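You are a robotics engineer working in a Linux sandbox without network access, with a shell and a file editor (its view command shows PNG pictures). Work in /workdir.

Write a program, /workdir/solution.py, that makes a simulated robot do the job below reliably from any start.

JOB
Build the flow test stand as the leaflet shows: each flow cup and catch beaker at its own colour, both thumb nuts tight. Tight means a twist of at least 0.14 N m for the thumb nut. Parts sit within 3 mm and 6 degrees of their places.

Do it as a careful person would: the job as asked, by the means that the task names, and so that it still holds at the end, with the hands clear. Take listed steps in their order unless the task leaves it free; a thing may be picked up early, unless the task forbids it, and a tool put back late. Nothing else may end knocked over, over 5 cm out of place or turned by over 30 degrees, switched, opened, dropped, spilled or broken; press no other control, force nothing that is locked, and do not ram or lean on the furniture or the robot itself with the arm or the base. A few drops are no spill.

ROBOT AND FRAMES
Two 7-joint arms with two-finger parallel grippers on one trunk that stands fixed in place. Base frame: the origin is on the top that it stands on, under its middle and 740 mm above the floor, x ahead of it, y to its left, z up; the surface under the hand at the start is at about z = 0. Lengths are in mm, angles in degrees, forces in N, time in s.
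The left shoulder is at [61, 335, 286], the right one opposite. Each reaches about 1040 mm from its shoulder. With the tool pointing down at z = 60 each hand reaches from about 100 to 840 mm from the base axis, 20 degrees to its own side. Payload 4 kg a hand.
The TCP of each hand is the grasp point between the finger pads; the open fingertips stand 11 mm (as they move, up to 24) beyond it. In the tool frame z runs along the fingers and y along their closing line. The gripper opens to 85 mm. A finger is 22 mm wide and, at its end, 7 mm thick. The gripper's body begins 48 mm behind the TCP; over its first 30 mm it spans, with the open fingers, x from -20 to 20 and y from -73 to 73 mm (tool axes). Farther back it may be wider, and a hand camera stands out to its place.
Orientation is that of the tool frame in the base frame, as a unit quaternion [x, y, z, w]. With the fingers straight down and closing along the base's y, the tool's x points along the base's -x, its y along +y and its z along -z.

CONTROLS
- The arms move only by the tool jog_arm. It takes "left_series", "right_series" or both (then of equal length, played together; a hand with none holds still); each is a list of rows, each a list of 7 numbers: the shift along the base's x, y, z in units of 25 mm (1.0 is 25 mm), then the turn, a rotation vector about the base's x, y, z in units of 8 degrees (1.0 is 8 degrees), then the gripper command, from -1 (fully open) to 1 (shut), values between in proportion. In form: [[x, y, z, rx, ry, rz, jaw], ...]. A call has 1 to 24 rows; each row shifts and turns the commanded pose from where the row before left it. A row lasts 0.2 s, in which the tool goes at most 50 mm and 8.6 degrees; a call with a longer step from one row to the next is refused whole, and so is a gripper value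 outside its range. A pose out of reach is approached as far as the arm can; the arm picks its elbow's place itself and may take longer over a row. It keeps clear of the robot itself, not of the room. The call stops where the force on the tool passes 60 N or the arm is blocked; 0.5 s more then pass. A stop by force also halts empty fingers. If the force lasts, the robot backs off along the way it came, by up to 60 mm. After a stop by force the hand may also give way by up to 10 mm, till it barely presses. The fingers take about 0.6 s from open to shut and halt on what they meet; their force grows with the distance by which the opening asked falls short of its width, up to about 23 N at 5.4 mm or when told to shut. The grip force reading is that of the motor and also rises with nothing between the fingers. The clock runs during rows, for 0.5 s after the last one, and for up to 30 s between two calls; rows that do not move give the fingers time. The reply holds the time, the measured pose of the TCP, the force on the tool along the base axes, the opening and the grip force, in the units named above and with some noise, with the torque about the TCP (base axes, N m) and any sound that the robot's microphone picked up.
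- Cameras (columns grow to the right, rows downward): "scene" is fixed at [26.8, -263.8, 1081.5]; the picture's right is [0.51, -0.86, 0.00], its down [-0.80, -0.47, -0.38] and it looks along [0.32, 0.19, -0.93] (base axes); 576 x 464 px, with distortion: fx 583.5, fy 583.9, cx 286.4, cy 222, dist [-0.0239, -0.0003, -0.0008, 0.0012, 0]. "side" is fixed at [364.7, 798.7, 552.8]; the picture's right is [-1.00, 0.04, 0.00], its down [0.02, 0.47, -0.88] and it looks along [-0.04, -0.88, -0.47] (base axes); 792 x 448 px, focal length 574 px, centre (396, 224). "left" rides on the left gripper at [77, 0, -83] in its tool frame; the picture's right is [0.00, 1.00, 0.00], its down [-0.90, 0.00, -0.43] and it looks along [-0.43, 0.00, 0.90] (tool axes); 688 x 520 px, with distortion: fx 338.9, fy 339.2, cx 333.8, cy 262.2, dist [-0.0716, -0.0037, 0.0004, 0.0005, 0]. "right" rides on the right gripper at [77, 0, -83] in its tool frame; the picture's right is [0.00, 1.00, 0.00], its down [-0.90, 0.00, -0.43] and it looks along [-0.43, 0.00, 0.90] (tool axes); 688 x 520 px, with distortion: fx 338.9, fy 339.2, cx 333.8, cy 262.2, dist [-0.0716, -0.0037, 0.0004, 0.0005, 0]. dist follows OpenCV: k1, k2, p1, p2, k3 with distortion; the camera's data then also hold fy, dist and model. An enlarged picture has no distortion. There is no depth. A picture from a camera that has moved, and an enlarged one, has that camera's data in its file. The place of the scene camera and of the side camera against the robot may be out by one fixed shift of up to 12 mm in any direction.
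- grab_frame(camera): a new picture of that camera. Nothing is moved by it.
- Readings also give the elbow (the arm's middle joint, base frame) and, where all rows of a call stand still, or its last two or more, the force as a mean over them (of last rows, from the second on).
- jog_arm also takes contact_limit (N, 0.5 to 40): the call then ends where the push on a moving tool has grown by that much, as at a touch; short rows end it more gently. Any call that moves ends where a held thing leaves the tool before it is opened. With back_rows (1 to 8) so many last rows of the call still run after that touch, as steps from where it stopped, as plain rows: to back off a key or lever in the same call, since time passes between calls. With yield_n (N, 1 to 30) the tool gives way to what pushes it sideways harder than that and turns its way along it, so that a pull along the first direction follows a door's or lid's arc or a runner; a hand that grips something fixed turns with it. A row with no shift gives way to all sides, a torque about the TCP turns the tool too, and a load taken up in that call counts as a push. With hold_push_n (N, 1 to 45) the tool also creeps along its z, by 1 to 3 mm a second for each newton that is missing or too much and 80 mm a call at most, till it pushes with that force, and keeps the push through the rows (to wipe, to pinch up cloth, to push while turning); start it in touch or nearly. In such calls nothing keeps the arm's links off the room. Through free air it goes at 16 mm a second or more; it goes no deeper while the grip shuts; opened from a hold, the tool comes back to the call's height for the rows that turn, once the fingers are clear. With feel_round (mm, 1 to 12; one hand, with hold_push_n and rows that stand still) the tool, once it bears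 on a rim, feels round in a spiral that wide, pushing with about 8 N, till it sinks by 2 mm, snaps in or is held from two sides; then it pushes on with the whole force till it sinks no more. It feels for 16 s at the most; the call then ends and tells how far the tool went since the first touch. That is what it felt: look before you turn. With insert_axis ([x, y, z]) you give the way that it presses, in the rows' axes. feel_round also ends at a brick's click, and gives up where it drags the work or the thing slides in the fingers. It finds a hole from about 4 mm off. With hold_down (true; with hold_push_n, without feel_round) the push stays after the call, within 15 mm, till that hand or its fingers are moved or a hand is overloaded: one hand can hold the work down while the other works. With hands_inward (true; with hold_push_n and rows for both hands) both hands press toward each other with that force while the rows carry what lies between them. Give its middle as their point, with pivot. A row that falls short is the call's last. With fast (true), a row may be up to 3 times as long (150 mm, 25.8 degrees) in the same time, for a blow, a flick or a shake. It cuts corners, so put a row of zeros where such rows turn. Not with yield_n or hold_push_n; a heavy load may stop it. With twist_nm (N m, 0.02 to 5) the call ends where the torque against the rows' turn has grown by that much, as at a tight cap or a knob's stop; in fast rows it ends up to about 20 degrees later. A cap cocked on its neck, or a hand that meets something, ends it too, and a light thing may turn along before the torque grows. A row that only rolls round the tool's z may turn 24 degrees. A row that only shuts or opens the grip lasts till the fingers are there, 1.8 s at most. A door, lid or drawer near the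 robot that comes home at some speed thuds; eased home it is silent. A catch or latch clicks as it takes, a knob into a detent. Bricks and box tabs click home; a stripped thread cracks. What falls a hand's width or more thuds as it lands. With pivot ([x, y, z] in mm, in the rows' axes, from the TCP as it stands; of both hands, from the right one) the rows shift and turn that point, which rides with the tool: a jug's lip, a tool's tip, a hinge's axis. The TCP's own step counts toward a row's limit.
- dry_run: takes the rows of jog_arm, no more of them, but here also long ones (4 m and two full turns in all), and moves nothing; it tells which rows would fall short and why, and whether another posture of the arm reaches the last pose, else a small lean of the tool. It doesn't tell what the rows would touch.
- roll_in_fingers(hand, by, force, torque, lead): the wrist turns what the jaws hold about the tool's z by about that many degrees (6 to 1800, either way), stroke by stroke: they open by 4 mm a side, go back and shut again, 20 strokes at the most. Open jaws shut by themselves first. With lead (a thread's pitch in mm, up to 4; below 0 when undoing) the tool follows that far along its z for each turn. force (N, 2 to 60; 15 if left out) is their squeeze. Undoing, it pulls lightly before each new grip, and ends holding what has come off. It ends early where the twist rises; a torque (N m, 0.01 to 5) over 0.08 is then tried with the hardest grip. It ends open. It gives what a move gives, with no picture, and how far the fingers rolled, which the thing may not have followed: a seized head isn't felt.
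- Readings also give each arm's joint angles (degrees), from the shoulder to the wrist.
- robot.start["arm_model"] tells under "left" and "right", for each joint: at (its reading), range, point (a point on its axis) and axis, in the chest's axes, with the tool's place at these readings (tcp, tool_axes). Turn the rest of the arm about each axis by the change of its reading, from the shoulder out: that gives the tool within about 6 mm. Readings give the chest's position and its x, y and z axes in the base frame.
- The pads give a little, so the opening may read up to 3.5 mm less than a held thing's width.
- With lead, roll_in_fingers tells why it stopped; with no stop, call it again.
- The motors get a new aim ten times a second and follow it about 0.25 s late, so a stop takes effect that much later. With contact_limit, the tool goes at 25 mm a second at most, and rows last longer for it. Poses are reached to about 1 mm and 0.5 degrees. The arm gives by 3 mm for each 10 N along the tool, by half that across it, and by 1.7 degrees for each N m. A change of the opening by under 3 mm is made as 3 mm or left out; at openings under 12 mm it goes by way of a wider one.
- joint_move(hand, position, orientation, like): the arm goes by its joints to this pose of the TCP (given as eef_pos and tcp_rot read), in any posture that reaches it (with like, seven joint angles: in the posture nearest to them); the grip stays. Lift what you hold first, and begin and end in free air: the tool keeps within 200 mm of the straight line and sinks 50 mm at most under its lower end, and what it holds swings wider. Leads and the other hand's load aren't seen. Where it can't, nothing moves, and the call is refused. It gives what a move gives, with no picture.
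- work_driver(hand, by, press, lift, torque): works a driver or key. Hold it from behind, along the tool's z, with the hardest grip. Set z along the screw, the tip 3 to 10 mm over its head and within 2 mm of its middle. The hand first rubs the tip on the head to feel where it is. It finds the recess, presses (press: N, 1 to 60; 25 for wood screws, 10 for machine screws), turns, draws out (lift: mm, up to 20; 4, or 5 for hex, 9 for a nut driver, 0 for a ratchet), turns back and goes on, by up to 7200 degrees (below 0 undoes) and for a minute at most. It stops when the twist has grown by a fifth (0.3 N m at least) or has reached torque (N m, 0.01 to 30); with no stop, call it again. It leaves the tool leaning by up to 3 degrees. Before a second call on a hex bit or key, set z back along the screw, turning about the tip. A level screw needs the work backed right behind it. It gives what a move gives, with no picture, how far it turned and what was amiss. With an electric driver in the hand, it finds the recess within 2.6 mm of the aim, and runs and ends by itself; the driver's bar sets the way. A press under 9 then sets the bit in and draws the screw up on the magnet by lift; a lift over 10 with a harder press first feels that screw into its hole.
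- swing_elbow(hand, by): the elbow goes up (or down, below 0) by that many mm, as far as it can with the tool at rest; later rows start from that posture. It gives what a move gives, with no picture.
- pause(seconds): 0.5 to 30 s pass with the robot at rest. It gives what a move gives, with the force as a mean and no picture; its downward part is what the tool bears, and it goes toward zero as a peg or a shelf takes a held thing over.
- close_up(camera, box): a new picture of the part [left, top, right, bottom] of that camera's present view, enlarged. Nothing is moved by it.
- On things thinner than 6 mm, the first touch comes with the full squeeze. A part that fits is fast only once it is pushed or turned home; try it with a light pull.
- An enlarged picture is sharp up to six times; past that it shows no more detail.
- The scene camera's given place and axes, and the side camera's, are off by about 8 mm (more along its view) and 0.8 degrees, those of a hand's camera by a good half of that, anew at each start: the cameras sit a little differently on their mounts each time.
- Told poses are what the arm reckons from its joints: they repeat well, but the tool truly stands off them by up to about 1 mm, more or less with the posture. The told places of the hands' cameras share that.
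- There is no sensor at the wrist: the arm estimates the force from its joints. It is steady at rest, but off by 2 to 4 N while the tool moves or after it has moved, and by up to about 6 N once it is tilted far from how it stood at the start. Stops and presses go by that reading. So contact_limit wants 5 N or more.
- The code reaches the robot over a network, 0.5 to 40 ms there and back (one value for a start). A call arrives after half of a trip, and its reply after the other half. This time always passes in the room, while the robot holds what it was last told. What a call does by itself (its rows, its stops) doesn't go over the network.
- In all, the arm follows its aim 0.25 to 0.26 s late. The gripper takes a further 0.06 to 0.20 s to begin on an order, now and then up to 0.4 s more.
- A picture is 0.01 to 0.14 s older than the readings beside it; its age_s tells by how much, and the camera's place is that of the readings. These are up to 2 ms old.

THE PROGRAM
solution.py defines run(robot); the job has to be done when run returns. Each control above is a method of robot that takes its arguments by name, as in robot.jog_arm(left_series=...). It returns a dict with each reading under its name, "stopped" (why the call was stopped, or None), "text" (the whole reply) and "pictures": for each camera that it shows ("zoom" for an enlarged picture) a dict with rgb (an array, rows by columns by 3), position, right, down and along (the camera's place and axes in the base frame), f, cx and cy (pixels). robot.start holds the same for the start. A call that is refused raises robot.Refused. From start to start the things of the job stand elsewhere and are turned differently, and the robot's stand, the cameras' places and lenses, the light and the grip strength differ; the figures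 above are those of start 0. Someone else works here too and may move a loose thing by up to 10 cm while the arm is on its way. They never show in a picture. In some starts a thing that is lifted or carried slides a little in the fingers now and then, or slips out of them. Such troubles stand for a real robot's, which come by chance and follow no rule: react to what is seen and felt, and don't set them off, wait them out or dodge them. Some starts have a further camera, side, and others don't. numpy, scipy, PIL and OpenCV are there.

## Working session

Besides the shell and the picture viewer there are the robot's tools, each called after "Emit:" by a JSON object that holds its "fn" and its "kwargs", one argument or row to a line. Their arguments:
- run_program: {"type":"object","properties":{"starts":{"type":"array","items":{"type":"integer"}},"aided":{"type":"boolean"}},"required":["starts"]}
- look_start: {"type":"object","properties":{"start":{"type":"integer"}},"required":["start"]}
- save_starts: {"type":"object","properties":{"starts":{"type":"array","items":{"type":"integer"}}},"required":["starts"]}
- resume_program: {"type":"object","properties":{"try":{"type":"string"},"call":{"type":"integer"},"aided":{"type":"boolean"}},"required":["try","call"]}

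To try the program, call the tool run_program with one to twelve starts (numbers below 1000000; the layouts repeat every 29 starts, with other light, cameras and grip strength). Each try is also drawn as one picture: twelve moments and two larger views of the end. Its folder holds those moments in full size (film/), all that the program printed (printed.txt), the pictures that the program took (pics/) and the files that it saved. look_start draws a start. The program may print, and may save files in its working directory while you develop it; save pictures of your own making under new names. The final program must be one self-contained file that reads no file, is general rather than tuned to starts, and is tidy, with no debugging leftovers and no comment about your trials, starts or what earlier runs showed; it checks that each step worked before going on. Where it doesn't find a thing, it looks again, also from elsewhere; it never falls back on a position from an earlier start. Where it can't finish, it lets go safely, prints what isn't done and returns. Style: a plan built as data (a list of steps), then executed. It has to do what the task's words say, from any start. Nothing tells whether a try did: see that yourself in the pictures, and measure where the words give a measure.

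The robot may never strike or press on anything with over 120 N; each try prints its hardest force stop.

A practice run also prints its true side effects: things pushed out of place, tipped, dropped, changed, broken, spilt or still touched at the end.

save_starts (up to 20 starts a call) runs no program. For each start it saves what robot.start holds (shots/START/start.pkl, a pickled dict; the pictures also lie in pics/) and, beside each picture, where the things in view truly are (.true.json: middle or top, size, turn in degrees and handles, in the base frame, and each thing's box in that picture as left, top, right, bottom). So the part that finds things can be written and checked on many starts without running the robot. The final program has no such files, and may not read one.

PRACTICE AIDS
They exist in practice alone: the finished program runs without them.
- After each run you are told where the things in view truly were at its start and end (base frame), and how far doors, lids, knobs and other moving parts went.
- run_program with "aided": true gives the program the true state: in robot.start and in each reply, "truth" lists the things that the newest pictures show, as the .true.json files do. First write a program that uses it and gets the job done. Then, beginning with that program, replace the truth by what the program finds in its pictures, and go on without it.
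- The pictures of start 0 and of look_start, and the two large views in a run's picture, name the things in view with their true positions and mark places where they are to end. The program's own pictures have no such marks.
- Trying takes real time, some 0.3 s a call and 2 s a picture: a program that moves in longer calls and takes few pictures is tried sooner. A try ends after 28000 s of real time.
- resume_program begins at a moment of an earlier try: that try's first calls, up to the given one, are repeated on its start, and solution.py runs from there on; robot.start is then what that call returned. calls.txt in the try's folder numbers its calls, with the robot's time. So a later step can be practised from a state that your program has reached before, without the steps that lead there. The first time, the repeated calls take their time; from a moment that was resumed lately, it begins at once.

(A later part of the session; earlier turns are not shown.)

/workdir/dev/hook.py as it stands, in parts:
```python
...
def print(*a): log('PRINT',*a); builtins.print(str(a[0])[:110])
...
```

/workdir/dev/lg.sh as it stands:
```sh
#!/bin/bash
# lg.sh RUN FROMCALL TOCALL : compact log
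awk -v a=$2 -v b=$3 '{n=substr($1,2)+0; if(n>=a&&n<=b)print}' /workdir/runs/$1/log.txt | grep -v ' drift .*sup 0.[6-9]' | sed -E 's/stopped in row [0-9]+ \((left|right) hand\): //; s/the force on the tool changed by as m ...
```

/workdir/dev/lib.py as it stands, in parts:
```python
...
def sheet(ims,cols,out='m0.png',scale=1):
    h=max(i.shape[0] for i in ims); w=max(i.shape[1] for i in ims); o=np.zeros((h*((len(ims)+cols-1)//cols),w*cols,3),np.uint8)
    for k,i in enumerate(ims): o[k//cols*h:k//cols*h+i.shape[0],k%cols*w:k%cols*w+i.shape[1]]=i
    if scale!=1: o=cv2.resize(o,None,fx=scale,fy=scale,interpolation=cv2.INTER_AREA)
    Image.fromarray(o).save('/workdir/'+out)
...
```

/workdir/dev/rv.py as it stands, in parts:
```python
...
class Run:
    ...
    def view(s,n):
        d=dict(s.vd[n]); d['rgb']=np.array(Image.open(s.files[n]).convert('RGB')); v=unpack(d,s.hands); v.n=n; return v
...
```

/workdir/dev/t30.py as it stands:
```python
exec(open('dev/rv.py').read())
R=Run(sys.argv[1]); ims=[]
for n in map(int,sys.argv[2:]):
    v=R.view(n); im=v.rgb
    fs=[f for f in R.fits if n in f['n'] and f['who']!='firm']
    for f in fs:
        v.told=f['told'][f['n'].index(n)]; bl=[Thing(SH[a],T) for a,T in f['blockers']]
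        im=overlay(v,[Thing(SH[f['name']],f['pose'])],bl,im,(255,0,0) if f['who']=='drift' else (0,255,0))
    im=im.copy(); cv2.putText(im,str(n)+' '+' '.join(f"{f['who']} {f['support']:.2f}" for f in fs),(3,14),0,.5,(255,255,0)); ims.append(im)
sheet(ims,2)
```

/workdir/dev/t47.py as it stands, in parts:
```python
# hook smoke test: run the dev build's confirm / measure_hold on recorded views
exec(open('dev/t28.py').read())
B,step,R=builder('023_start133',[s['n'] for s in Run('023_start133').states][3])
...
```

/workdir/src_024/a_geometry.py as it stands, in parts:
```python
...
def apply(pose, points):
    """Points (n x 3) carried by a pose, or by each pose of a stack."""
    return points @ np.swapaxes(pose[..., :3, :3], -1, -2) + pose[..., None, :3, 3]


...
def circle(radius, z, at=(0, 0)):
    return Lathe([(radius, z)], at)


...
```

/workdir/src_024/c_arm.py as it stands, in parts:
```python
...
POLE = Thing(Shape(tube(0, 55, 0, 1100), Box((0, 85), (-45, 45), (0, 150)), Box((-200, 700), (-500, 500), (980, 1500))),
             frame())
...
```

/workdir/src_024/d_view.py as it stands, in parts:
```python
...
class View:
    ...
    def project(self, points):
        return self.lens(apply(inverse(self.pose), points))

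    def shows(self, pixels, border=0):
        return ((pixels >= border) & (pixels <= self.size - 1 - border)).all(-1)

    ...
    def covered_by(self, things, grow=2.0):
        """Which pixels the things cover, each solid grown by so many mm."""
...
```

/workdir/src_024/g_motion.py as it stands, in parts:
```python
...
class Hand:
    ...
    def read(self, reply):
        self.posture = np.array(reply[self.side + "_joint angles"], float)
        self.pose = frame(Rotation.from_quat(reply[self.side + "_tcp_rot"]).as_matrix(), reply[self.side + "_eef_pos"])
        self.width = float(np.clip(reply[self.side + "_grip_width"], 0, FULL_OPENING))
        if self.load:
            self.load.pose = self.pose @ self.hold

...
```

Emit:
{"fn": "run_program", "kwargs": {
  "starts": [147,153,155,157,159,160,162]
}}

```text
start 147: the program ran to its end; ended at 1809 s after 765 calls; force stops 0; side effects: none; picture: runs/024_start147/film.png
truly, at the start (base frame, mm): stand leg middle [358.0, -387.0, 66.0], turned -96.0 degrees; stand leg middle [474.0, -409.0, 66.0], turned 80.0 degrees; cup bridge middle [443.0, -40.0, 23.0], turned -90.0 degrees; catch beaker middle [376.0, -294.0, 30.0], turned 88.0 degrees; flow cup middle [247.0, 228.0, 37.0], turned 102.0 degrees; cup plunger middle [131.0, 164.0, 37.0], turned -65.0 degrees; catch beaker middle [175.0, -291.0, 30.0], turned -47.0 degrees; flow cup middle [408.0, 240.0, 31.0], turned -180.0 degrees; cup plunger middle [225.0, 289.0, 47.0], turned -98.0 degrees; catch beaker middle [437.0, -275.0, 30.0], turned -90.0 degrees; flow cup middle [139.0, 264.0, 28.0], turned 65.0 degrees; cup plunger middle [455.0, 311.0, 24.0], turned -105.0 degrees; catch beaker middle [248.0, -277.0, 30.0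], turned 162.0 degrees; flow cup middle [361.0, 195.0, 39.0], turned -90.0 degrees; cup plunger middle [312.0, 374.0, 24.0], turned -64.0 degrees; ruled plate middle [323.0, -430.0, 44.0], turned 0.0 degrees
truly, at the end (base frame, mm): stand leg middle [298.0, -182.0, 80.0], turned -91.0 degrees; stand leg middle [298.0, 102.0, 80.0], turned 89.0 degrees; cup bridge middle [299.0, -39.0, 119.0], turned -90.0 degrees; catch beaker middle [298.0, 47.0, 44.0], turned 156.0 degrees; flow cup middle [298.0, 48.0, 121.0], turned 93.0 degrees; cup plunger middle [298.0, 48.0, 146.0], turned -98.0 degrees; catch beaker middle [298.0, -10.0, 44.0], turned -164.0 degrees; flow cup middle [298.0, -10.0, 121.0], turned -139.0 degrees; cup plunger middle [299.0, -10.0, 146.0], turned 116.0 degrees; catch beaker middle [299.0, -69.0, 44.0], turned -150.0 degrees; flow cup middle [299.0, -68.0, 121.0], turned 112.0 degrees; cup plunger middle [297.0, -125.0, 146.0], turned -119.0 degrees; catch beaker middle [299.0, -127.0, 44.0], turned 131.0 degrees; flow cup middle [298.0, -125.0, 121.0], turned -67.0 degrees; cup plunger middle [299.0, -69.0, 146.0], turned -132.0 degrees; ruled plate middle [343.0, -39.0, 58.0], turned 90.0 degrees
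The stand is built.

start 153: the program ran to its end; ended at 5992 s after 2664 calls; force stops 0; side effects: none; picture: runs/024_start153/film.png
truly, at the start (base frame, mm): stand leg middle [409.0, -416.0, 66.0], turned 54.0 degrees; stand leg middle [515.0, -385.0, 66.0], turned -99.0 degrees; cup bridge middle [493.0, 10.0, 23.0], turned -90.0 degrees; catch beaker middle [433.0, -242.0, 30.0], turned 158.0 degrees; flow cup middle [290.0, 304.0, 37.0], turned 99.0 degrees; cup plunger middle [206.0, 154.0, 22.0], turned -123.0 degrees; catch beaker middle [130.0, -86.0, 21.0], turned -37.0 degrees; flow cup middle [487.0, 245.0, 39.0], turned -90.0 degrees; cup plunger middle [162.0, 163.0, 37.0], turned 96.0 degrees; catch beaker middle [509.0, -244.0, 30.0], turned 10.0 degrees; flow cup middle [178.0, 243.0, 28.0], turned -147.0 degrees; cup plunger middle [349.0, 504.0, 15.0], turned 100.0 degrees; catch beaker middle [335.0, -225.0, 30.0], turned -90.0 degrees; flow cup middle [411.0, 245.0, 39.0], turned -90.0 degrees; cup plunger middle [513.0, 375.0, 24.0], turned 39.0 degrees; ruled plate middle [373.0, -380.0, 44.0], turned 0.0 degrees
truly, at the end (base frame, mm): stand leg middle [348.0, -132.0, 80.0], turned 89.0 degrees; stand leg middle [348.0, 152.0, 80.0], turned -91.0 degrees; cup bridge middle [348.0, 11.0, 119.0], turned -90.0 degrees; catch beaker middle [348.0, 97.0, 44.0], turned -152.0 degrees; flow cup middle [348.0, 97.0, 121.0], turned 61.0 degrees; cup plunger middle [347.0, -75.0, 144.0], turned -115.0 degrees; catch beaker middle [348.0, 39.0, 44.0], turned -148.0 degrees; flow cup middle [348.0, 39.0, 121.0], turned -120.0 degrees; cup plunger middle [349.0, 97.0, 146.0], turned 67.0 degrees; catch beaker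 middle [348.0, -19.0, 44.0], turned 29.0 degrees; flow cup middle [347.0, -20.0, 121.0], turned 179.0 degrees; cup plunger middle [348.0, 39.0, 146.0], turned 2.0 degrees; catch beaker middle [349.0, -77.0, 44.0], turned -124.0 degrees; flow cup middle [349.0, -77.0, 121.0], turned -122.0 degrees; cup plunger middle [347.0, -20.0, 146.0], turned 120.0 degrees; ruled plate middle [393.0, 10.0, 58.0], turned 90.0 degrees
green beaker into its ring: the catch beaker is not where it was
green beaker into its ring: the part is not to be found
green beaker into its ring: the part is not to be found
green beaker into its ring: the part is not to be found
green beaker into its ring: the part is not to be found
green beaker into its ring: the part is not to be found
green beaker into its ring: the part is not to be found
plunger upright in the blue cup: the plunger is not in its cup
plunger into the blue cup: the fingers did not close on the plunger
plunger into the blue cup: the part is not to be found
plunger into the blue cup: the part is not to be found
plunger into the blue cup: the part is not to be found
plunger into the blue cup: the part is not to be found
plunger into the blue cup: the part is not to be found
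plunger into the blue cup: the part is not to be found
plunger into the blue cup: the part is not to be found
plunger into the blue cup: the part is not to be found
plunger into the blue cup: the part is not to be found
plunger into the blue cup: the part is not to be found
plunger into the blue cup: the part is not to be found
Not done: plunger into the blue cup; plunger upright in the blue cup; sand timer into the right front ring; le

start 155: the program ran to its end; ended at 1734 s after 738 calls; force stops 0; side effects: none; picture: runs/024_start155/film.png
truly, at the start (base frame, mm): stand leg middle [368.0, -409.0, 66.0], turned -97.0 degrees; stand leg middle [429.0, -343.0, 66.0], turned -68.0 degrees; cup bridge middle [493.0, 10.0, 23.0], turned -90.0 degrees; catch beaker middle [411.0, -233.0, 30.0], turned -33.0 degrees; flow cup middle [335.0, 245.0, 39.0], turned -90.0 degrees; cup plunger middle [190.0, 306.0, 37.0], turned 93.0 degrees; catch beaker middle [219.0, -224.0, 30.0], turned -165.0 degrees; flow cup middle [487.0, 245.0, 39.0], turned -90.0 degrees; cup plunger middle [190.0, 190.0, 37.0], turned -39.0 degrees; catch beaker middle [479.0, -273.0, 30.0], turned -107.0 degrees; flow cup middle [259.0, 245.0, 39.0], turned -90.0 degrees; cup plunger middle [395.0, 296.0, 24.0], turned 90.0 degrees; catch beaker middle [316.0, -241.0, 30.0], turned -54.0 degrees; flow cup middle [411.0, 245.0, 39.0], turned -90.0 degrees; cup plunger middle [508.0, 339.0, 24.0], turned 17.0 degrees; ruled plate middle [373.0, -380.0, 44.0], turned 0.0 degrees
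truly, at the end (base frame, mm): stand leg middle [349.0, -131.0, 80.0], turned -90.0 degrees; stand leg middle [348.0, 152.0, 80.0], turned -90.0 degrees; cup bridge middle [349.0, 10.0, 119.0], turned -90.0 degrees; catch beaker middle [349.0, 97.0, 44.0], turned -21.0 degrees; flow cup middle [348.0, 98.0, 121.0], turned -99.0 degrees; cup plunger middle [348.0, 39.0, 146.0], turned 52.0 degrees; catch beaker middle [349.0, 39.0, 44.0], turned 169.0 degrees; flow cup middle [349.0, 39.0, 121.0], turned -132.0 degrees; cup plunger middle [348.0, 98.0, 146.0], turned -59.0 degrees; catch beaker middle [348.0, -19.0, 44.0], turned -80.0 degrees; flow cup middle [348.0, -19.0, 121.0], turned -101.0 degrees; cup plunger middle [349.0, -75.0, 146.0], turned -135.0 degrees; catch beaker middle [348.0, -77.0, 44.0], turned -76.0 degrees; flow cup middle [348.0, -76.0, 121.0], turned -98.0 degrees; cup plunger middle [348.0, -18.0, 146.0], turned -150.0 degrees; ruled plate middle [393.0, 10.0, 58.0], turned 90.0 degrees
The stand is built.

start 157: the program ran to its end; ended at 2238 s after 954 calls; force stops 0; side effects: none; picture: runs/024_start157/film.png
truly, at the start (base frame, mm): stand leg middle [339.0, -401.0, 66.0], turned 79.0 degrees; stand leg middle [483.0, -318.0, 66.0], turned 20.0 degrees; cup bridge middle [443.0, -40.0, 23.0], turned -90.0 degrees; catch beaker middle [347.0, -290.0, 30.0], turned 135.0 degrees; flow cup middle [285.0, 195.0, 39.0], turned -90.0 degrees; cup plunger middle [158.0, 71.0, 22.0], turned -113.0 degrees; catch beaker middle [163.0, -259.0, 30.0], turned 86.0 degrees; flow cup middle [437.0, 240.0, 39.0], turned 6.0 degrees; cup plunger middle [280.0, 313.0, 24.0], turned -113.0 degrees; catch beaker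 middle [423.0, -287.0, 30.0], turned -101.0 degrees; flow cup middle [130.0, 232.0, 22.0], turned 10.0 degrees; cup plunger middle [414.0, 407.0, 37.0], turned 88.0 degrees; catch beaker middle [270.0, -292.0, 30.0], turned 57.0 degrees; flow cup middle [354.0, 240.0, 37.0], turned -167.0 degrees; cup plunger middle [409.0, 304.0, 24.0], turned 100.0 degrees; ruled plate middle [323.0, -430.0, 44.0], turned 0.0 degrees
truly, at the end (base frame, mm): stand leg middle [298.0, -181.0, 80.0], turned 89.0 degrees; stand leg middle [299.0, 102.0, 80.0], turned 89.0 degrees; cup bridge middle [299.0, -40.0, 119.0], turned -90.0 degrees; catch beaker middle [299.0, 48.0, 44.0], turned 168.0 degrees; flow cup middle [298.0, 47.0, 121.0], turned -97.0 degrees; cup plunger middle [297.0, -68.0, 146.0], turned -119.0 degrees; catch beaker middle [299.0, -11.0, 44.0], turned 68.0 degrees; flow cup middle [298.0, -10.0, 121.0], turned 1.0 degrees; cup plunger middle [298.0, -10.0, 146.0], turned -146.0 degrees; catch beaker middle [299.0, -68.0, 44.0], turned -66.0 degrees; flow cup middle [298.0, -68.0, 121.0], turned 17.0 degrees; cup plunger middle [297.0, 47.0, 146.0], turned 25.0 degrees; catch beaker middle [299.0, -126.0, 44.0], turned 10.0 degrees; flow cup middle [298.0, -127.0, 121.0], turned 103.0 degrees; cup plunger middle [299.0, -127.0, 146.0], turned -99.0 degrees; ruled plate middle [344.0, -39.0, 58.0], turned 90.0 degrees
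blue cup into the bridge: the flow cup is not where it was
blue cup into the bridge: the bridge is not to be seen in its place
blue cup into the bridge: the bridge is not to be seen in its place
blue cup into the bridge: the bridge is not to be seen in its place
plunger upright in the blue cup: the plunger is not in its cup
plunger upright in the blue cup: the plunger is not in its cup
plunger upright in the blue cup: the plunger is not in its cup
plunger upright in the blue cup: the plunger is not in its cup
plunger upright in the blue cup: the plunger is not in its cup
plunger upright in the blue cup: the plunger is not in its cup
plunger upright in the blue cup: the plunger is not in its cup
plunger upright in the blue cup: the plunger is not in its cup
plunger upright in the blue cup: the plunger is not in its cup
plunger upright in the blue cup: the plunger is not in its cup
plunger upright in the blue cup: the plunger is not in its cup
plunger upright in the blue cup: the plunger is not in its cup
Not done: plunger upright in the blue cup; sand timer into the right front ring; level into the left front rin

start 159: the program ran to its end; ended at 1681 s after 698 calls; force stops 0; side effects: none; picture: runs/024_start159/film.png
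truly, at the start (base frame, mm): stand leg middle [408.0, -508.0, 8.0], turned 157.0 degrees; stand leg middle [538.0, -275.0, 66.0], turned -94.0 degrees; cup bridge middle [493.0, 10.0, 23.0], turned -90.0 degrees; catch beaker middle [397.0, -254.0, 30.0], turned -106.0 degrees; flow cup middle [335.0, 245.0, 39.0], turned -90.0 degrees; cup plunger middle [167.0, 208.0, 37.0], turned -147.0 degrees; catch beaker middle [261.0, -277.0, 30.0], turned -72.0 degrees; flow cup middle [487.0, 245.0, 39.0], turned -90.0 degrees; cup plunger middle [176.0, 325.0, 37.0], turned -92.0 degrees; catch beaker middle [474.0, -263.0, 30.0], turned 152.0 degrees; flow cup middle [259.0, 245.0, 39.0], turned -90.0 degrees; cup plunger middle [376.0, 326.0, 24.0], turned 8.0 degrees; catch beaker middle [335.0, -225.0, 30.0], turned -90.0 degrees; flow cup middle [411.0, 245.0, 39.0], turned -90.0 degrees; cup plunger middle [436.0, 434.0, 24.0], turned 23.0 degrees; ruled plate middle [373.0, -380.0, 44.0], turned 0.0 degrees
truly, at the end (base frame, mm): stand leg middle [348.0, -132.0, 80.0], turned -90.0 degrees; stand leg middle [348.0, 152.0, 80.0], turned -91.0 degrees; cup bridge middle [349.0, 11.0, 119.0], turned -90.0 degrees; catch beaker middle [348.0, 97.0, 44.0], turned -110.0 degrees; flow cup middle [348.0, 98.0, 121.0], turned -98.0 degrees; cup plunger middle [348.0, 99.0, 146.0], turned 179.0 degrees; catch beaker middle [348.0, 39.0, 44.0], turned -54.0 degrees; flow cup middle [349.0, 39.0, 121.0], turned -107.0 degrees; cup plunger middle [349.0, 40.0, 146.0], turned -76.0 degrees; catch beaker middle [348.0, -19.0, 44.0], turned 153.0 degrees; flow cup middle [349.0, -18.0, 121.0], turned -110.0 degrees; cup plunger middle [348.0, -75.0, 146.0], turned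 17.0 degrees; catch beaker middle [348.0, -77.0, 44.0], turned -61.0 degrees; flow cup middle [348.0, -75.0, 121.0], turned -110.0 degrees; cup plunger middle [350.0, -19.0, 146.0], turned -135.0 degrees; ruled plate middle [393.0, 11.0, 58.0], turned 90.0 degrees
The stand is built.

start 160: the program ran to its end; ended at 1777 s after 758 calls; force stops 0; side effects: none; picture: runs/024_start160/film.png
truly, at the start (base frame, mm): stand leg middle [393.0, -455.0, 66.0], turned -90.0 degrees; stand leg middle [508.0, -555.0, 66.0], turned -123.0 degrees; cup bridge middle [493.0, -140.0, 23.0], turned -90.0 degrees; catch beaker middle [411.0, -375.0, 30.0], turned -90.0 degrees; flow cup middle [335.0, 95.0, 39.0], turned -90.0 degrees; cup plunger middle [163.0, 128.0, 37.0], turned -34.0 degrees; catch beaker middle [147.0, -260.0, 21.0], turned 162.0 degrees; flow cup middle [487.0, 95.0, 39.0], turned -90.0 degrees; cup plunger middle [282.0, 231.0, 24.0], turned -97.0 degrees; catch beaker middle [490.0, -393.0, 30.0], turned 96.0 degrees; flow cup middle [259.0, 95.0, 39.0], turned -90.0 degrees; cup plunger middle [436.0, 266.0, 24.0], turned 129.0 degrees; catch beaker middle [335.0, -375.0, 30.0], turned -90.0 degrees; flow cup middle [449.0, 192.0, 37.0], turned -89.0 degrees; cup plunger middle [341.0, 295.0, 22.0], turned -179.0 degrees; ruled plate middle [373.0, -530.0, 44.0], turned 0.0 degrees
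truly, at the end (base frame, mm): stand leg middle [348.0, -282.0, 80.0], turned -91.0 degrees; stand leg middle [348.0, 2.0, 80.0], turned -91.0 degrees; cup bridge middle [348.0, -139.0, 119.0], turned -90.0 degrees; catch beaker middle [349.0, -53.0, 44.0], turned -43.0 degrees; flow cup middle [349.0, -52.0, 121.0], turned -91.0 degrees; cup plunger middle [349.0, -52.0, 146.0], turned -64.0 degrees; catch beaker middle [349.0, -111.0, 44.0], turned 24.0 degrees; flow cup middle [347.0, -111.0, 121.0], turned -61.0 degrees; cup plunger middle [348.0, -225.0, 146.0], turned -165.0 degrees; catch beaker middle [348.0, -169.0, 44.0], turned 109.0 degrees; flow cup middle [349.0, -169.0, 121.0], turned -161.0 degrees; cup plunger middle [350.0, -168.0, 146.0], turned -60.0 degrees; catch beaker middle [348.0, -227.0, 44.0], turned 25.0 degrees; flow cup middle [348.0, -226.0, 121.0], turned -138.0 degrees; cup plunger middle [347.0, -111.0, 146.0], turned -30.0 degrees; ruled plate middle [393.0, -140.0, 58.0], turned 90.0 degrees
The stand is built.

start 162: the program ran to its end; ended at 1557 s after 669 calls; force stops 0; side effects: none; picture: runs/024_start162/film.png
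truly, at the start (base frame, mm): stand leg middle [499.0, -354.0, 66.0], turned 81.0 degrees; stand leg middle [483.0, -305.0, 66.0], turned -90.0 degrees; cup bridge middle [493.0, 10.0, 23.0], turned -90.0 degrees; catch beaker middle [411.0, -225.0, 30.0], turned -90.0 degrees; flow cup middle [335.0, 245.0, 39.0], turned -90.0 degrees; cup plunger middle [173.0, 152.0, 37.0], turned -11.0 degrees; catch beaker middle [178.0, -180.0, 21.0], turned 139.0 degrees; flow cup middle [487.0, 245.0, 39.0], turned -90.0 degrees; cup plunger middle [191.0, 327.0, 37.0], turned -177.0 degrees; catch beaker middle [487.0, -225.0, 30.0], turned -90.0 degrees; flow cup middle [165.0, 247.0, 28.0], turned -18.0 degrees; cup plunger middle [519.0, 355.0, 24.0], turned 50.0 degrees; catch beaker middle [336.0, -248.0, 30.0], turned 14.0 degrees; flow cup middle [411.0, 245.0, 39.0], turned -90.0 degrees; cup plunger middle [494.0, 416.0, 24.0], turned 170.0 degrees; ruled plate middle [373.0, -380.0, 44.0], turned 0.0 degrees
truly, at the end (base frame, mm): stand leg middle [348.0, -132.0, 80.0], turned 90.0 degrees; stand leg middle [348.0, 152.0, 80.0], turned -90.0 degrees; cup bridge middle [348.0, 10.0, 119.0], turned -90.0 degrees; catch beaker middle [349.0, 97.0, 44.0], turned -77.0 degrees; flow cup middle [348.0, 97.0, 121.0], turned -122.0 degrees; cup plunger middle [348.0, 97.0, 146.0], turned -32.0 degrees; catch beaker middle [349.0, 39.0, 44.0], turned 165.0 degrees; flow cup middle [349.0, 40.0, 121.0], turned -147.0 degrees; cup plunger middle [348.0, 40.0, 146.0], turned 149.0 degrees; catch beaker middle [349.0, -19.0, 44.0], turned -72.0 degrees; flow cup middle [349.0, -19.0, 121.0], turned -60.0 degrees; cup plunger middle [350.0, -19.0, 146.0], turned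 120.0 degrees; catch beaker middle [348.0, -77.0, 44.0], turned 88.0 degrees; flow cup middle [350.0, -77.0, 121.0], turned -123.0 degrees; cup plunger middle [350.0, -77.0, 146.0], turned 180.0 degrees; ruled plate middle [393.0, 10.0, 58.0], turned 90.0 degrees
The stand is built.
```

```bash
cd /workdir; dev/lg.sh 024_start153 60 420 170 | grep -v -E ' firm|drift|against|refit' | grep -n -A14 'STEP green beaker' | head -70
```

```text
29:[125 265s] ==== STEP green beaker into its ring rss 250 cpu 62
30-[125 265s] plan 0.5s left direct cost 2.4 at [-218.3 -96.4 21.1] tilt 0 slant 0/0 w 39.5 open 61.5 way 1 to [0. 29. 68.]
31-[133 278s] confirm beaker 1v sup 0.09 n 200 [0.2 0.3 -0. -0. -0. 0.]
32-[133 278s] confirm beaker 1v sup 0.08 n 200 [-0.1 -0.2 -0. 0. 0. -0.]
33-[133 278s] confirm beaker 1v sup 0.18 n 150 [-0.1 -0.1 -0. 0. 0. 0.]
34-[133 278s] confirm beaker 1v sup 0.14 n 183 [-0. -0.2 -0. -0. 0. 0.]
35-[133 278s] confirm beaker 1v sup 0.03 n 190 [0.4 0. 0. 0. 0. 0.]
36-[133 278s] PRINT green beaker into its ring: the catch beaker is not where it was
37:[134 282s] ==== STEP green beaker into its ring rss 250 cpu 64
38-[146 312s] found 4v 5s gr beak NONE
39-[159 342s] found 8v 3s gr beak NONE
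40-[177 381s] SEARCH STAND 56s None
41-[224 491s] found 12v 2s gr beak NONE
42-[246 526s] found 17v 3s gr beak NONE
43-[271 571s] found 22v 3s gr beak NONE
44-[271 571s] PRINT green beaker into its ring: the part is not to be found
45:[271 571s] ==== STEP green beaker into its ring rss 278 cpu 139
46-[289 611s] SEARCH STAND 60s None
47-[331 711s] found 12v 4s gr beak NONE
48-[353 758s] found 17v 5s gr beak NONE
49-[377 812s] found 22v 6s gr beak NONE
50-[377 812s] PRINT green beaker into its ring: the part is not to be found
51:[377 812s] ==== STEP green beaker into its ring rss 278 cpu 216
52-[396 856s] SEARCH STAND 53s None
```

```bash
cd /workdir && cat src/f_find.py
```

```text
# ---------------------------------------------------------------------------------------------
# Finding parts: the views vote on where in space each colour is, and edge fits test the best places
# ---------------------------------------------------------------------------------------------

# The hue and its half width (degrees) and the least strength of each colour, in the plane of log(R/G) and log(G/B).
HUES = {"green": (160, 24, 0.3), "blue": (205, 21, 0.22), "purple": (305, 27, 0.25), "red": (10, 17, 0.5),
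        "orange": (41, 13, 0.68), "brass": (74, 9, 0.55), "lime": (95, 12, 0.5)}
BOARD_CHROMA, TABLE_CHROMA = (0.16, 0.29), (0.27, 0.42)
VOXEL = 4.0

Sighting = namedtuple("Sighting", "score kind colour fit views")


def ground(points):
    """The height of the table, the board or the base under points of the stand's frame."""
    return np.max([np.where((abs(points - box.corners.mean(0)) < (box.high - box.low) / 2)[..., :2].all(-1), box.high[2], 0)
                   for box in (BOARD, SLAB)], 0)


def colour_maps(view, stand, colours):
    """For each colour, how surely each pixel has it, after balancing the picture on the wood."""
    level = np.log(cv2.GaussianBlur(view.rgb, (0, 0), 0.8).astype(np.float32) + 6)
    chroma = level[..., :2] - level[..., 1:]
    wood = grid(spread(-300, 200, 12), spread(-560, 560, 12), [0.0])
    wood[:, 2] = ground(wood)
    pixels = view.project(apply(stand, wood))
    seen = view.shows(pixels) & (wood[:, 2] < BASE_TOP)
    seen[seen] = ~view.hidden[tuple(pixels[seen, ::-1].astype(int).T)]
    if seen.sum() > 30:
        expected = np.where(wood[seen, 2:] > 0, BOARD_CHROMA, TABLE_CHROMA)
        chroma -= np.median(chroma[tuple(pixels[seen, ::-1].astype(int).T)] - expected, 0).clip(-0.2, 0.2)
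    strength, hue = cv2.cartToPolar(chroma[..., 0], chroma[..., 1], angleInDegrees=True)

    def sureness(colour):
        if colour == "grey":
            return np.clip((0.27 - strength) / 0.1, 0, 1)
        middle, width, least = HUES[colour]
        return (np.clip((width - abs((hue - middle + 180) % 360 - 180)) / 4 + 0.5, 0, 1)
                * np.clip((strength - least) / 0.15 + 0.5, 0, 1))

    return [sureness(colour) for colour in colours]


class Votes:
    """For each colour, the share of the views that see it at each point above a patch of the table."""

    def __init__(self, views, stand, fixed, known, colours, area):
        self.stand, self.colours = stand, list(colours)
        (x0, y0), (x1, y1) = area
        self.floor = grid(np.arange(x0, x1, VOXEL), np.arange(y0, y1, VOXEL), [0.0])
        self.floor[:, 2] = ground(self.floor)
        self.size = (len(np.arange(x0, x1, VOXEL)), len(np.arange(y0, y1, VOXEL)))
        heights = np.arange(0, 120, VOXEL)
        totals = np.zeros((len(heights), *self.size, len(self.colours) + 2), np.uint16)
        for view in views:
            free = ~(view.hidden | view.covered_by([fixed["leaflet"], fixed["sill"], *known]))
            wooden = free & view.covered_by([fixed["table"]], 0) & ~view.covered_by([fixed["base"], fixed["leaflet's foot"]])
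            layers = [image * (wooden if colour == "grey" else free)
                      for colour, image in zip(self.colours, colour_maps(view, stand, self.colours))]
            image = (np.dstack(layers + [free, wooden]) * np.float32(255)).astype(np.uint8)
            to_camera = inverse(view.pose) @ stand
            eye = inverse(to_camera)[:3, 3]
            local = apply(to_camera, self.floor).astype(np.float32).reshape(*self.size, 3)
            steep = (norm((self.floor - eye)[:, :2]) < 1.25 * eye[2]).reshape(*self.size, 1)
            for total, height in zip(totals, heights):
                pixels = np.where(steep, view.lens(local + np.float32(height * to_camera[:3, 2])).clip(-9, 9999), -9)
                total += cv2.remap(image, pixels.astype(np.float32), None, cv2.INTER_NEAREST)
        self.totals = totals

    def volume(self, colour):
        voters = self.totals[..., -1 if colour == "grey" else -2]
        return self.totals[..., self.colours.index(colour)] / (voters + np.float32(200))

    def candidates(self, kind, colour, most):
        """The poses at which a part best fills the colour's volume, with nothing of that colour beside it."""
        border = int(norm(kind.shape.bounds.high) / VOXEL) + 12
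        volume = np.pad(self.volume(colour), ((0, 0), (border, border), (border, border)))
        reach = int(np.clip(kind.shape.bounds.high[2] / VOXEL, 1, 7))
        likely = ndimage.maximum_filter(ndimage.uniform_filter(volume[1:].max(0), 3), 2 * reach + 1) > 0.4
        cells = np.argwhere(likely[border:-border, border:-border])
        if not len(cells):
            return []
        strides, flat = np.array([volume.shape[2], 1, volume[0].size]), volume.ravel()
        origins = (cells + border) @ strides[:2]
        places, scores = self.floor[cells @ (self.size[1], 1)], []
        for rest in range(len(kind.rests)):
            scores.append(np.array([flat[origins[:, None] + filled @ strides].mean(1)
                                    - flat[origins[:, None] + empty @ strides].mean(1)
                                    for _, filled, empty in resting_poses(kind, rest)]))
        best, found = np.max([score.max(0) for score in scores], 0), []
        for _ in range(most):
            if best.max() < 0.2:
                break
            close = norm(places - places[best.argmax()]) < 10 + 0.6 * kind.shape.bounds.high.max()
            for rest, score in enumerate(scores):
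                index, cell = np.unravel_index((score * close).argmax(), score.shape)
                if score[index, cell] > 0.6 * best.max():
                    pose = self.stand @ shift(places[cell]) @ resting_poses(kind, rest)[index][0]
                    found.append((float(score[index, cell]), pose))
            best[close] = 0
        return found


def set_down(kind, rest):
    """The pose of a part that rests on the plane z = 0 with its middle over the origin."""
    return shift(-apply(frame(kind.rests[rest, :3, :3]), kind.shape.skin(3))[:, 2].min() * Z) @ kind.rests[rest]


@lru_cache(None)
def resting_poses(kind, rest):
    """For each heading of a part that rests over the origin: its pose, voxels that it colours and voxels beside it."""
    step = np.clip(np.degrees(7 / kind.shape.bounds.high.max()), 3, 30)
    poses = []
    for pose in turn(Z, spread(0, 360, step)) @ set_down(kind, rest):
        if all(unlikeness(kind, pose, other) > step / 2 for other in poses):
            poses.append(pose)
    return [(pose, *probes(apply(pose, core(kind.painted or kind.shape, 3)), kind.mirrors)) for pose in poses]


def probes(points, only_top):
    """A sample of the voxels that points lie in, and of voxels beside them."""
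    filled = np.rint(points[points[:, 2] > points[:, 2].max() - (1 if only_top else 999)] / VOXEL).astype(int)
    roof = np.full((100, 100), -1)
    np.maximum.at(roof, tuple((filled[:, :2] + 50).T), filled[:, 2])
    apart, nearest = ndimage.distance_transform_edt(roof < 0, return_indices=True)
    beside = (apart > 2.2) & (apart < 3.3)
    empty = np.column_stack([np.argwhere(beside) - 50, roof[tuple(nearest[:, beside])]])
    return [voxels[np.random.default_rng(0).permutation(len(voxels))[:count]]
            for voxels, count in ((filled, 130), (empty, 50))]


def unlikeness(kind, one, other):
    """By how many degrees two attitudes of a part differ, as far as that shows."""
    axes = [2] if kind.round else [0, 1, 2]
    return min(angle_between(one[:3, axes].T, (other @ flip)[:3, axes].T).max() for flip in (frame(), *kind.flips))


def twin(kind, pose, like):
    """Of the poses in which a part looks as it does in this one, the nearest to another."""
    flipped = [pose @ flip for flip in (frame(), *kind.flips)]
    pose = max(flipped, key=lambda pose: np.sum((pose * like)[:3, 2 * kind.round:3]))
    if kind.round:
        swing = unit(np.cross(like[:3, 2], pose[:3, 2]) + 1e-6 * like[:3, 0]) * angle_between(like[:3, 2], pose[:3, 2])
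        return displaced(like, np.append((pose - like)[:3, 3], swing))
    return pose


def misfit(part, pose):
    """How far the part's farthest point is from where it would be in another pose."""
    skin = part.shape.skin(12)
    return norm(apply(part.pose, skin) - apply(twin(part.kind, pose, part.pose), skin)).max()


def best_views(views, point, count, blockers):
    """The views that show a point best, preferring those from different sides."""
    def shows(view):
        pixel = view.project(point[None])[0]
        return (view.shows(pixel, 15) and not view.hidden[int(pixel[1]), int(pixel[0])]
                and in_sight(view.eye, point[None], blockers, skip=25.0)[0])

    left, chosen = [view for view in views if shows(view)], []
    while left and len(chosen) < count:
        chosen.append(min(left, key=lambda view: norm(view.eye - point) * (1 + sum(
            np.exp(-(angle_between(view.eye - point, other.eye - point) / 20) ** 2) for other in chosen))))
        left.remove(chosen[-1])
    return chosen


def overlap(one, other):
    """How deep two things run into each other."""
    if norm(one.position - other.position) > norm(one.shape.bounds.high) + norm(other.shape.bounds.high):
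        return 0.0
    return max(-convex(a.shape).distance(apply(inverse(a.pose) @ b.pose, core(b.shape, 3)), 0).min()
               for a, b in ((one, other), (other, one)))


def rests_on(upper, lower):
    return upper.position[2] > lower.position[2] and clearance([lower], apply(upper.pose, upper.shape.skin(3))).min() < 1


@lru_cache(None)
def convex(shape):
    """The shape with its hollows filled."""
    def filled(solid):
        if not isinstance(solid, Lathe):
            return solid
        outside = solid.section[solid.section[:, 1].argmin():solid.section[:, 1].argmax() + 1]
        return Lathe([(0, outside[0, 1]), *outside, (0, outside[-1, 1])], solid.at[:2])

    return Shape(*map(filled, shape.solids))


@lru_cache(None)
def core(shape, step):
    """Points throughout the shape and its hollows."""
    points = grid(*(middles(low, high, step) for low, high in zip(shape.bounds.low, shape.bounds.high)))
    return points[convex(shape).distance(points, 1) < -1]


def look_alikes(kind, pose):
    """Poses that are easily taken for this one: end for end, slid along a long part, or tipped another way."""
    body = (kind.painted if kind.mirrors else kind.shape).bounds
    middle, size = (body.low + body.high) / 2, body.high - body.low
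    others = []
    if unlikeness(kind, frame(), turn(X, 180)) > 90:
        across = min(np.eye(3)[:2], key=lambda axis: abs(pose[2, :3] @ axis))
        others.append(pose @ shift(middle) @ turn(across, 180) @ shift(-middle))
    if not kind.round and abs(pose[2, size.argmax()]) < 0.5:
        others += [start @ shift(slide * np.eye(3)[size.argmax()]) for start in (pose, *others)
                   for slide in (-45, -30, -15, 15, 30, 45)]
    if kind.round and pose[2, 2] < 0.99 and size.max() < 1.5 * size.min():
        attitudes = [frame(), *(turn(Z, spread(0, 300, 60))[:, None] @ turn(Y, [45, 90])).reshape(-1, 4, 4)]
        others += [shift(pose[:3, 3]) @ attitude for attitude in attitudes]
    return others


def sight(kind, pose, views, blockers):
    """Fits a part that rests near a pose. The support falls where it would float, sink in or stand on its head."""
    result = fit(Thing(kind.shape, pose), views, blockers, (8, 8, 4, 12, 12, 12), (5, 4, 3, 2, 1.3, 1))
    gap = clearance(blockers, apply(result.pose, kind.shape.skin(4))).min()
    odd = 0.04 * np.clip(abs(gap) - 2, 0, 8) + 0.05 * (kind.round and unlikeness(kind, result.pose, frame()) > 125)
    return result._replace(support=result.support - odd if result.edges > 20 * len(views[:2]) else 0.0)


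def merit(result):
    """Ranks fits to the same views. Of two that fit alike, the one with more edges wins."""
    return result.support + 0.15 * np.log(result.edges + 1)


def best_look_alike(kind, result, views, blockers):
    """The best fit among a fit and those of its look-alikes."""
    for _ in range(2):
        best = max([result, *(sight(kind, pose, views, blockers) for pose in look_alikes(kind, result.pose))], key=merit)
        if merit(best) < merit(result) + 0.01:
            break
        result = best
    return result


def edge_images(view, known, slack):
    """For each of eight directions, how much more of an edge there is within slack of each pixel than is usual there."""
    down, right = np.gradient(np.log(cv2.GaussianBlur(view.rgb.astype(np.float32), (0, 0), 0.8) + 15), axis=(0, 1))
    slopes = np.array([norm(down * cos - right * sin) for cos, sin in turn(Z, np.arange(8) * 22.5)[:, :2, 0].tolist()])
    edges = np.clip(slopes / 0.05 - 0.4, 0, 1) * (slopes > 0.9 * slopes.max(0))
    width = np.array([0, 1, 1]) * (2 * round(slack) + 1)
    near = ndimage.gaussian_filter(ndimage.maximum_filter(edges, width), width / 3)
    return (near - ndimage.uniform_filter(near, 6 * width)) * ~(view.hidden | view.covered_by(known))


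def scan(kind, spots, views, known):
    """Tries a part by its edges alone in each attitude on each spot of a floor. Yields the poses, the best first."""
    poses = [pose for rest in range(len(kind.rests)) for pose, _, _ in resting_poses(kind, rest)]
    known = [part for part in known if apply(part.pose, part.shape.bounds.corners)[:, 2].max() > spots[:, 2].max() + 10]
    patches = (spots - spots.min(0)) // 85 @ [1, 100, 0]
    scores = np.zeros((len(poses), len(spots)))
    for view in views:
        images = edge_images(view, known, 2 * view.focal[0] / norm(spots - view.eye).mean())
        for patch, (pose, score) in product(patches == np.unique(patches)[:, None], zip(poses, scores)):
            middle = spots[patch].mean(0)
            points, tangents = kind.shape.outline(apply(inverse(pose), view.eye[None] - middle)[0], 5)
            points, ahead = apply(pose, points), apply(pose, points + tangents)
            right, down = (view.project(middle + ahead) - view.project(middle + points)).T
            pixels = view.project(spots[patch, None] + points).clip(0, view.size - 1).round().astype(int)
            found = images[np.rint(np.arctan2(down, right) * 8 / np.pi).astype(int) % 8, pixels[..., 1], pixels[..., 0]]
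            score[patch] += (found * view.shows(pixels, 1)).sum(1) / np.sqrt(len(points))
    while scores.max() > 0:
        index, spot = np.unravel_index(scores.argmax(), scores.shape)
        yield shift(spots[spot]) @ poses[index]
        scores[np.ix_([unlikeness(kind, poses[index], pose) < 25 for pose in poses], norm(spots - spots[spot]) < 10)] = 0


def settled(kind, pose, things):
    """The pose made upright if it nearly is, and set down on what it nearly rests on."""
    pose = min((pose @ flip for flip in (frame(), *kind.flips)), key=lambda pose: -round(pose[2, 2], 2))
    if kind.round:
        pose = pose @ turn(Z, np.degrees(np.arctan2(-pose[2, 1], -pose[2, 0])))
    for axis in pose[:3, :3].T[2 if kind.round else 0:]:
        axis = axis * np.sign(axis[2])
        if 0.01 < angle_between(axis, Z) < (6 if kind.round else 2):
            pose = displaced(pose, np.append([0, 0, 0], unit(np.cross(axis, Z)) * angle_between(axis, Z)))
    lifts = np.arange(-3, 3.1, 0.5)
    touching = clearance(things, apply(pose, kind.shape.skin(4)) + lifts[:, None, None] * Z).min(1) < 0
    return shift(lifts[touching.argmin()] * Z) @ pose if touching[0] and not touching[-1] else pose


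def sand_down(timer, views):
    """The pose of a timer, turned end for end where it lies with the warm colour of the sand in its upper bulb."""
    bulbs = apply(timer.pose, np.outer([-25, -22, -19, 25, 22, 19], Z))
    colours = np.log([view.sample(view.rgb, view.project(bulbs).reshape(2, 3, 2)) + 6.0 for view in views])
    lower, upper = np.median(colours[..., 0] - colours[..., 2], (0, 2))
    return timer.pose @ turn(X, 180 * (upper > lower and timer.pose[2, 2] < 0.5))


def find_parts(missing, views, stand, fixed, known, area):
    """Looks for the missing parts in the views and gives a pose to each that is found."""
    wanted = Counter((part.kind, part.colour) for part in missing)
    votes = Votes(views, stand, fixed, known, {colour for _, colour in wanted}, area)
    blockers, sightings = [*fixed.values(), *known], []
    for (kind, colour), count in wanted.items():
        for fill, pose in votes.candidates(kind, colour, count + 3):
            nearby = best_views(views, pose[:3, 3], 5, [fixed["leaflet"], *known])
            if len(nearby) > 1:
                result = sight(kind, pose, nearby, blockers)
                sightings.append(Sighting(result.support + 0.5 * fill, kind, colour, result, nearby))
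    found = []
    for score, kind, colour, result, nearby in sorted(sightings, key=lambda sighting: -sighting.score):
        takers = [part for part in missing if (part.kind, part.colour) == (kind, colour) and part.pose is None]
        if takers and score > 0.4 and all(overlap(Thing(kind.shape, result.pose), other) < 3 for other in found):
            best = best_look_alike(kind, result, nearby, blockers)
            if score - result.support + best.support > 0.6:
                part = takers[0]
                part.pose, part.views = settled(kind, best.pose, blockers), nearby
                if kind is TIMER:
                    part.pose = sand_down(part, nearby)
                found.append(part)
```

```bash
cd /workdir && dev/lg.sh 024_start153 400 3000 170 | grep -v -E ' firm|drift|against|refit' | grep -E -B1 -A8 'gr beak \[' | head -30; python3 dev/t30.py 024_start153 133 
```

```text
[833 1826s] SEARCH STAND 50s None
[880 1934s] found 12v 3s gr beak [-257, -48, 22] t0
[880 1934s] plan 1.3s left direct cost 3.9 at [-256.6 -48.3 22.] tilt 0 slant 30/30 w 39.5 open 61.5 way 2 to [-6.8 22.2 65.7]
[888 1952s] confirm beaker 1v sup 0.95 n 160 [0.6 -0.4 0. 0. 0. -0.]
[893 1962s] reached True 39.7
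[895 1967s] slid beaker 1v sup 0.95 n 132 [-0.1 0.4 -0.3 -0. 0.9 0.]
[895 1967s] gauge misfit 49.4 [-0.2 0.2 49.4 0. -0.2 -0.]
[897 1968s] slid beaker 1v sup 0.94 n 133 [0.3 0.2 -0.6 -0. 1. 0.]
[897 1968s] gauge misfit 13.5 [0. -0.2 13.4 0.3 0.3 0.]
[900 1973s] lowered -0.3 off [0.18 0.19]
```

View /workdir/m0.png

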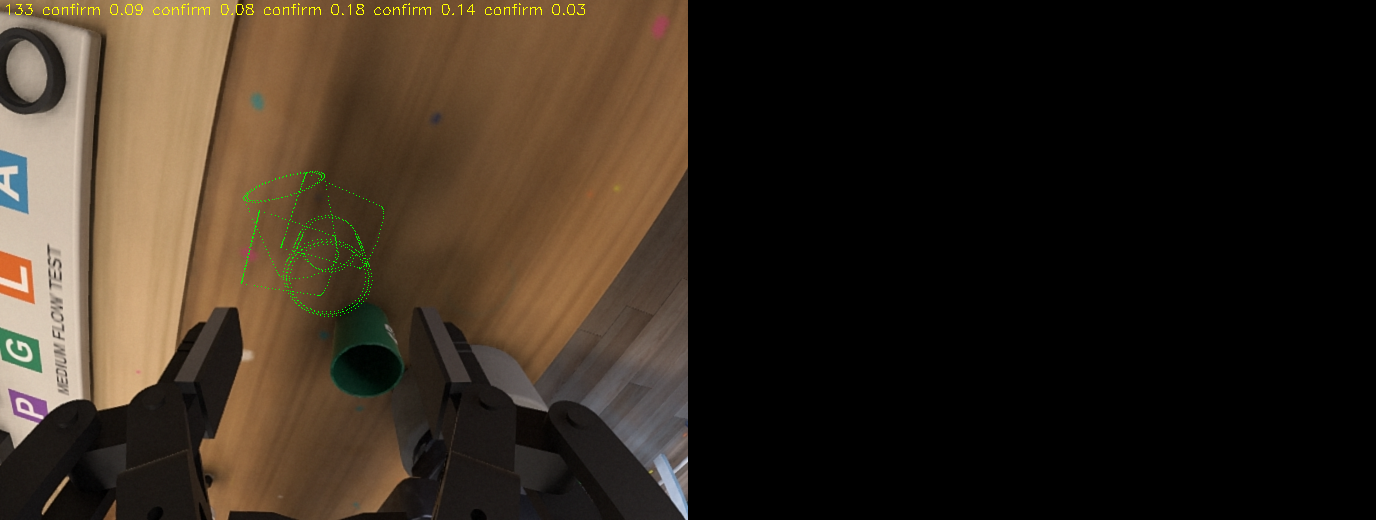

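```bash
cd /workdir && grep -n 'POLE =' -A3 src/*.py; grep -n 'column' src/c_arm.py; cat src/d_view.py | sed -n 1,105p; cat > dev/t48.py <<'E'
exec(open('dev/t28.py').read())
R=Run(sys.argv[1]); p=apply(R.stand,np.array([eval(sys.argv[2])]))[0]; ims=[]
for f in R.finds[int(sys.argv[3]):int(sys.argv[4])]:
    print(f['views'])
    for n in f['views']:
        v=R.view(n); u=v.project(p[None])[0]
        if v.shows(u,0):
            im=v.rgb.copy(); m=v.hidden|v.covered_by([POLE]); im[m]=im[m]*.6+np.array([0,0,100]); cv2.circle(im,tuple(u.astype(int)),30,(255,0,0),1); cv2.putText(im,str(n),(3,30),0,1,(255,255,0)); ims.append(cv2.resize(im,None,fx=.5,fy=.5,interpolation=cv2.INTER_AREA))
sheet(ims,4)
E
python3 dev/t48.py 024_start153 "(-257,-48,22)" 2 4
```

```text
src/c_arm.py:9:POLE = Thing(Shape(tube(0, 55, 0, 1100), Box((0, 85), (-45, 45), (0, 150)), Box((-200, 700), (-500, 500), (980, 1500))),
src/c_arm.py-10-             frame())
src/c_arm.py:11:BEHIND_POLE = Thing(Shape(Box((-900, -50), (-250, 250), (0, 1100))), frame())
src/c_arm.py-12-
src/c_arm.py-13-
src/c_arm.py-14-def fingertip(opening):
58:        self.column = Thing(Shape(tube(0, 56, 0, self.shoulder[2] + 55, self.shoulder[:2])), frame())


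# ---------------------------------------------------------------------------------------------
# Pictures
# ---------------------------------------------------------------------------------------------

TINTS = {"purple": (125, 70, 150), "green": (45, 125, 85), "orange": (215, 105, 45), "blue": (60, 125, 180),
         "white": (205, 200, 190), "black": (55, 55, 55), "wood": (190, 160, 110)}


class View:
    """A picture and its camera. The hand that carries the camera tells its place best, and hides part of it."""

    def __init__(self, picture, hand=None):
        self.rgb, self.hand = picture["rgb"], hand
        axes = np.column_stack([picture["right"], picture["down"], picture["along"]])
        self.told = frame(Rotation.from_matrix(axes).as_matrix(), picture["position"])
        if hand:
            self.told = frame((self.told @ inverse(hand.told_camera))[:3, :3], hand.pose[:3, 3]) @ hand.told_camera
        self.focal = np.array([picture["f"], picture.get("fy", picture["f"])])
        self.centre = np.array([picture["cx"], picture["cy"]]) - 0.5
        self.distortion = picture.get("dist", np.zeros(5))
        self.size = np.array(self.rgb.shape[1::-1])
        self.fingers = hand.fingers() if hand else None
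        self.mask = None

    @property
    def pose(self):
        return self.told @ self.hand.mount if self.hand else self.told

    @property
    def eye(self):
        return self.pose[:3, 3]

    @property
    def hidden(self):
        """Which pixels the hand's own fingers cover, as its camera is now known to sit."""
        if self.mask is None or self.mask[0] is not self.hand.mount:
            self.mask = self.hand.mount, self.covered_by([self.fingers], 1.0)
        return self.mask[1]

    def move(self, motion):
        """Takes the picture to have been made from a pose that differs by this much."""
        self.told, self.fingers = motion @ self.told, Thing(self.fingers.shape, motion @ self.fingers.pose)

    def lens(self, local):
        """The pixels of points in the camera's frame; points behind it land far outside the picture."""
        depth = np.maximum(local[..., 2], 1e-3)
        x, y = local[..., 0] / depth, local[..., 1] / depth
        k1, k2, p1, p2, k3 = (float(k) for k in self.distortion)
        r2 = np.minimum(x * x + y * y, 2.5)
        gain = 1 + r2 * (k1 + r2 * (k2 + r2 * k3)) + 2 * np.clip(p1 * y + p2 * x, -0.1, 0.1)
        return np.stack([x * gain + p2 * r2, y * gain + p1 * r2], -1) * self.focal + self.centre

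    def project(self, points):
        return self.lens(apply(inverse(self.pose), points))

    def shows(self, pixels, border=0):
        return ((pixels >= border) & (pixels <= self.size - 1 - border)).all(-1)

    def sample(self, image, pixels):
        """The image's values at a two-dimensional array of pixels."""
        pixels = np.clip(pixels, -9, 9999).astype(np.float32)
        return cv2.remap(image, pixels[..., 0], pixels[..., 1], cv2.INTER_LINEAR, borderMode=cv2.BORDER_REPLICATE)

    def covered_by(self, things, grow=2.0):
        """Which pixels the things cover, each solid grown by so many mm."""
        mask = np.zeros(self.rgb.shape[:2], np.uint8)
        for thing, solid in ((thing, solid) for thing in things for solid in thing.shape.solids):
            local = apply(inverse(self.pose) @ thing.pose, solid.skin(max(np.ptp(solid.corners, axis=0)) / 8))
            local = local[local[:, 2] > 8]
            if len(local):
                hull = cv2.convexHull(np.clip(self.lens(local), -4000, 4000).astype(np.int32))
                cv2.fillConvexPoly(mask, hull, 1)
                width = 2 * grow * self.focal[0] / max(np.median(local[:, 2]), 40)
                cv2.polylines(mask, [hull], True, 1, int(np.clip(width, 1, 200)))
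        return mask.astype(bool)


def match_stand(view, yaws=range(-30, 31, 3)):
    """The stand's pose that best explains a picture, with how well it does (1 at best)."""
    cell = 3.0
    xs, ys = np.arange(-105, 75, cell), np.arange(-180, 180, cell)
    points = grid(xs, ys, [BASE_TOP])
    template = np.tile(TINTS["wood"], (len(points), 1))
    paints = [("white", SLAB), *RINGS.items(), *SQUARES.items(), *(("black", seat) for seat in BLACK_SEATS)]
    for colour, solid in paints:
        template[solid.distance(points) < 0.5] = TINTS[colour]

    def stressed(rgb):
        level = np.log(cv2.GaussianBlur(rgb.astype(np.float32), (0, 0), 1.2) + 20)
        return level - 0.7 * level.mean(-1, keepdims=True)

    template = stressed(template.reshape(len(xs), len(ys), 3))
    us, vs = np.arange(-50, 800, cell), np.arange(-750, 750, cell)
    best = (0.0, frame())
    for yaw in yaws:
        pixels = view.project(apply(turn(Z, yaw), grid(us, vs, [BASE_TOP]))).reshape(len(us), len(vs), 2)
        top_view = np.where(view.shows(pixels)[..., None], view.sample(view.rgb, pixels), TINTS["wood"])
        top_view = stressed(top_view)
        scores = cv2.matchTemplate(top_view, template, cv2.TM_CCOEFF_NORMED)
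        i, j = np.unravel_index(scores.argmax(), scores.shape)
        if scores[i, j] > best[0]:
            best = (float(scores[i, j]), turn(Z, yaw) @ shift((us[i] - xs[0], vs[j] - ys[0], 0)))
    return best
[137, 140, 143, 146, 149, 152, 155, 159]
[182, 188, 191, 195, 198, 201, 204, 208, 211, 215, 221, 224]
```

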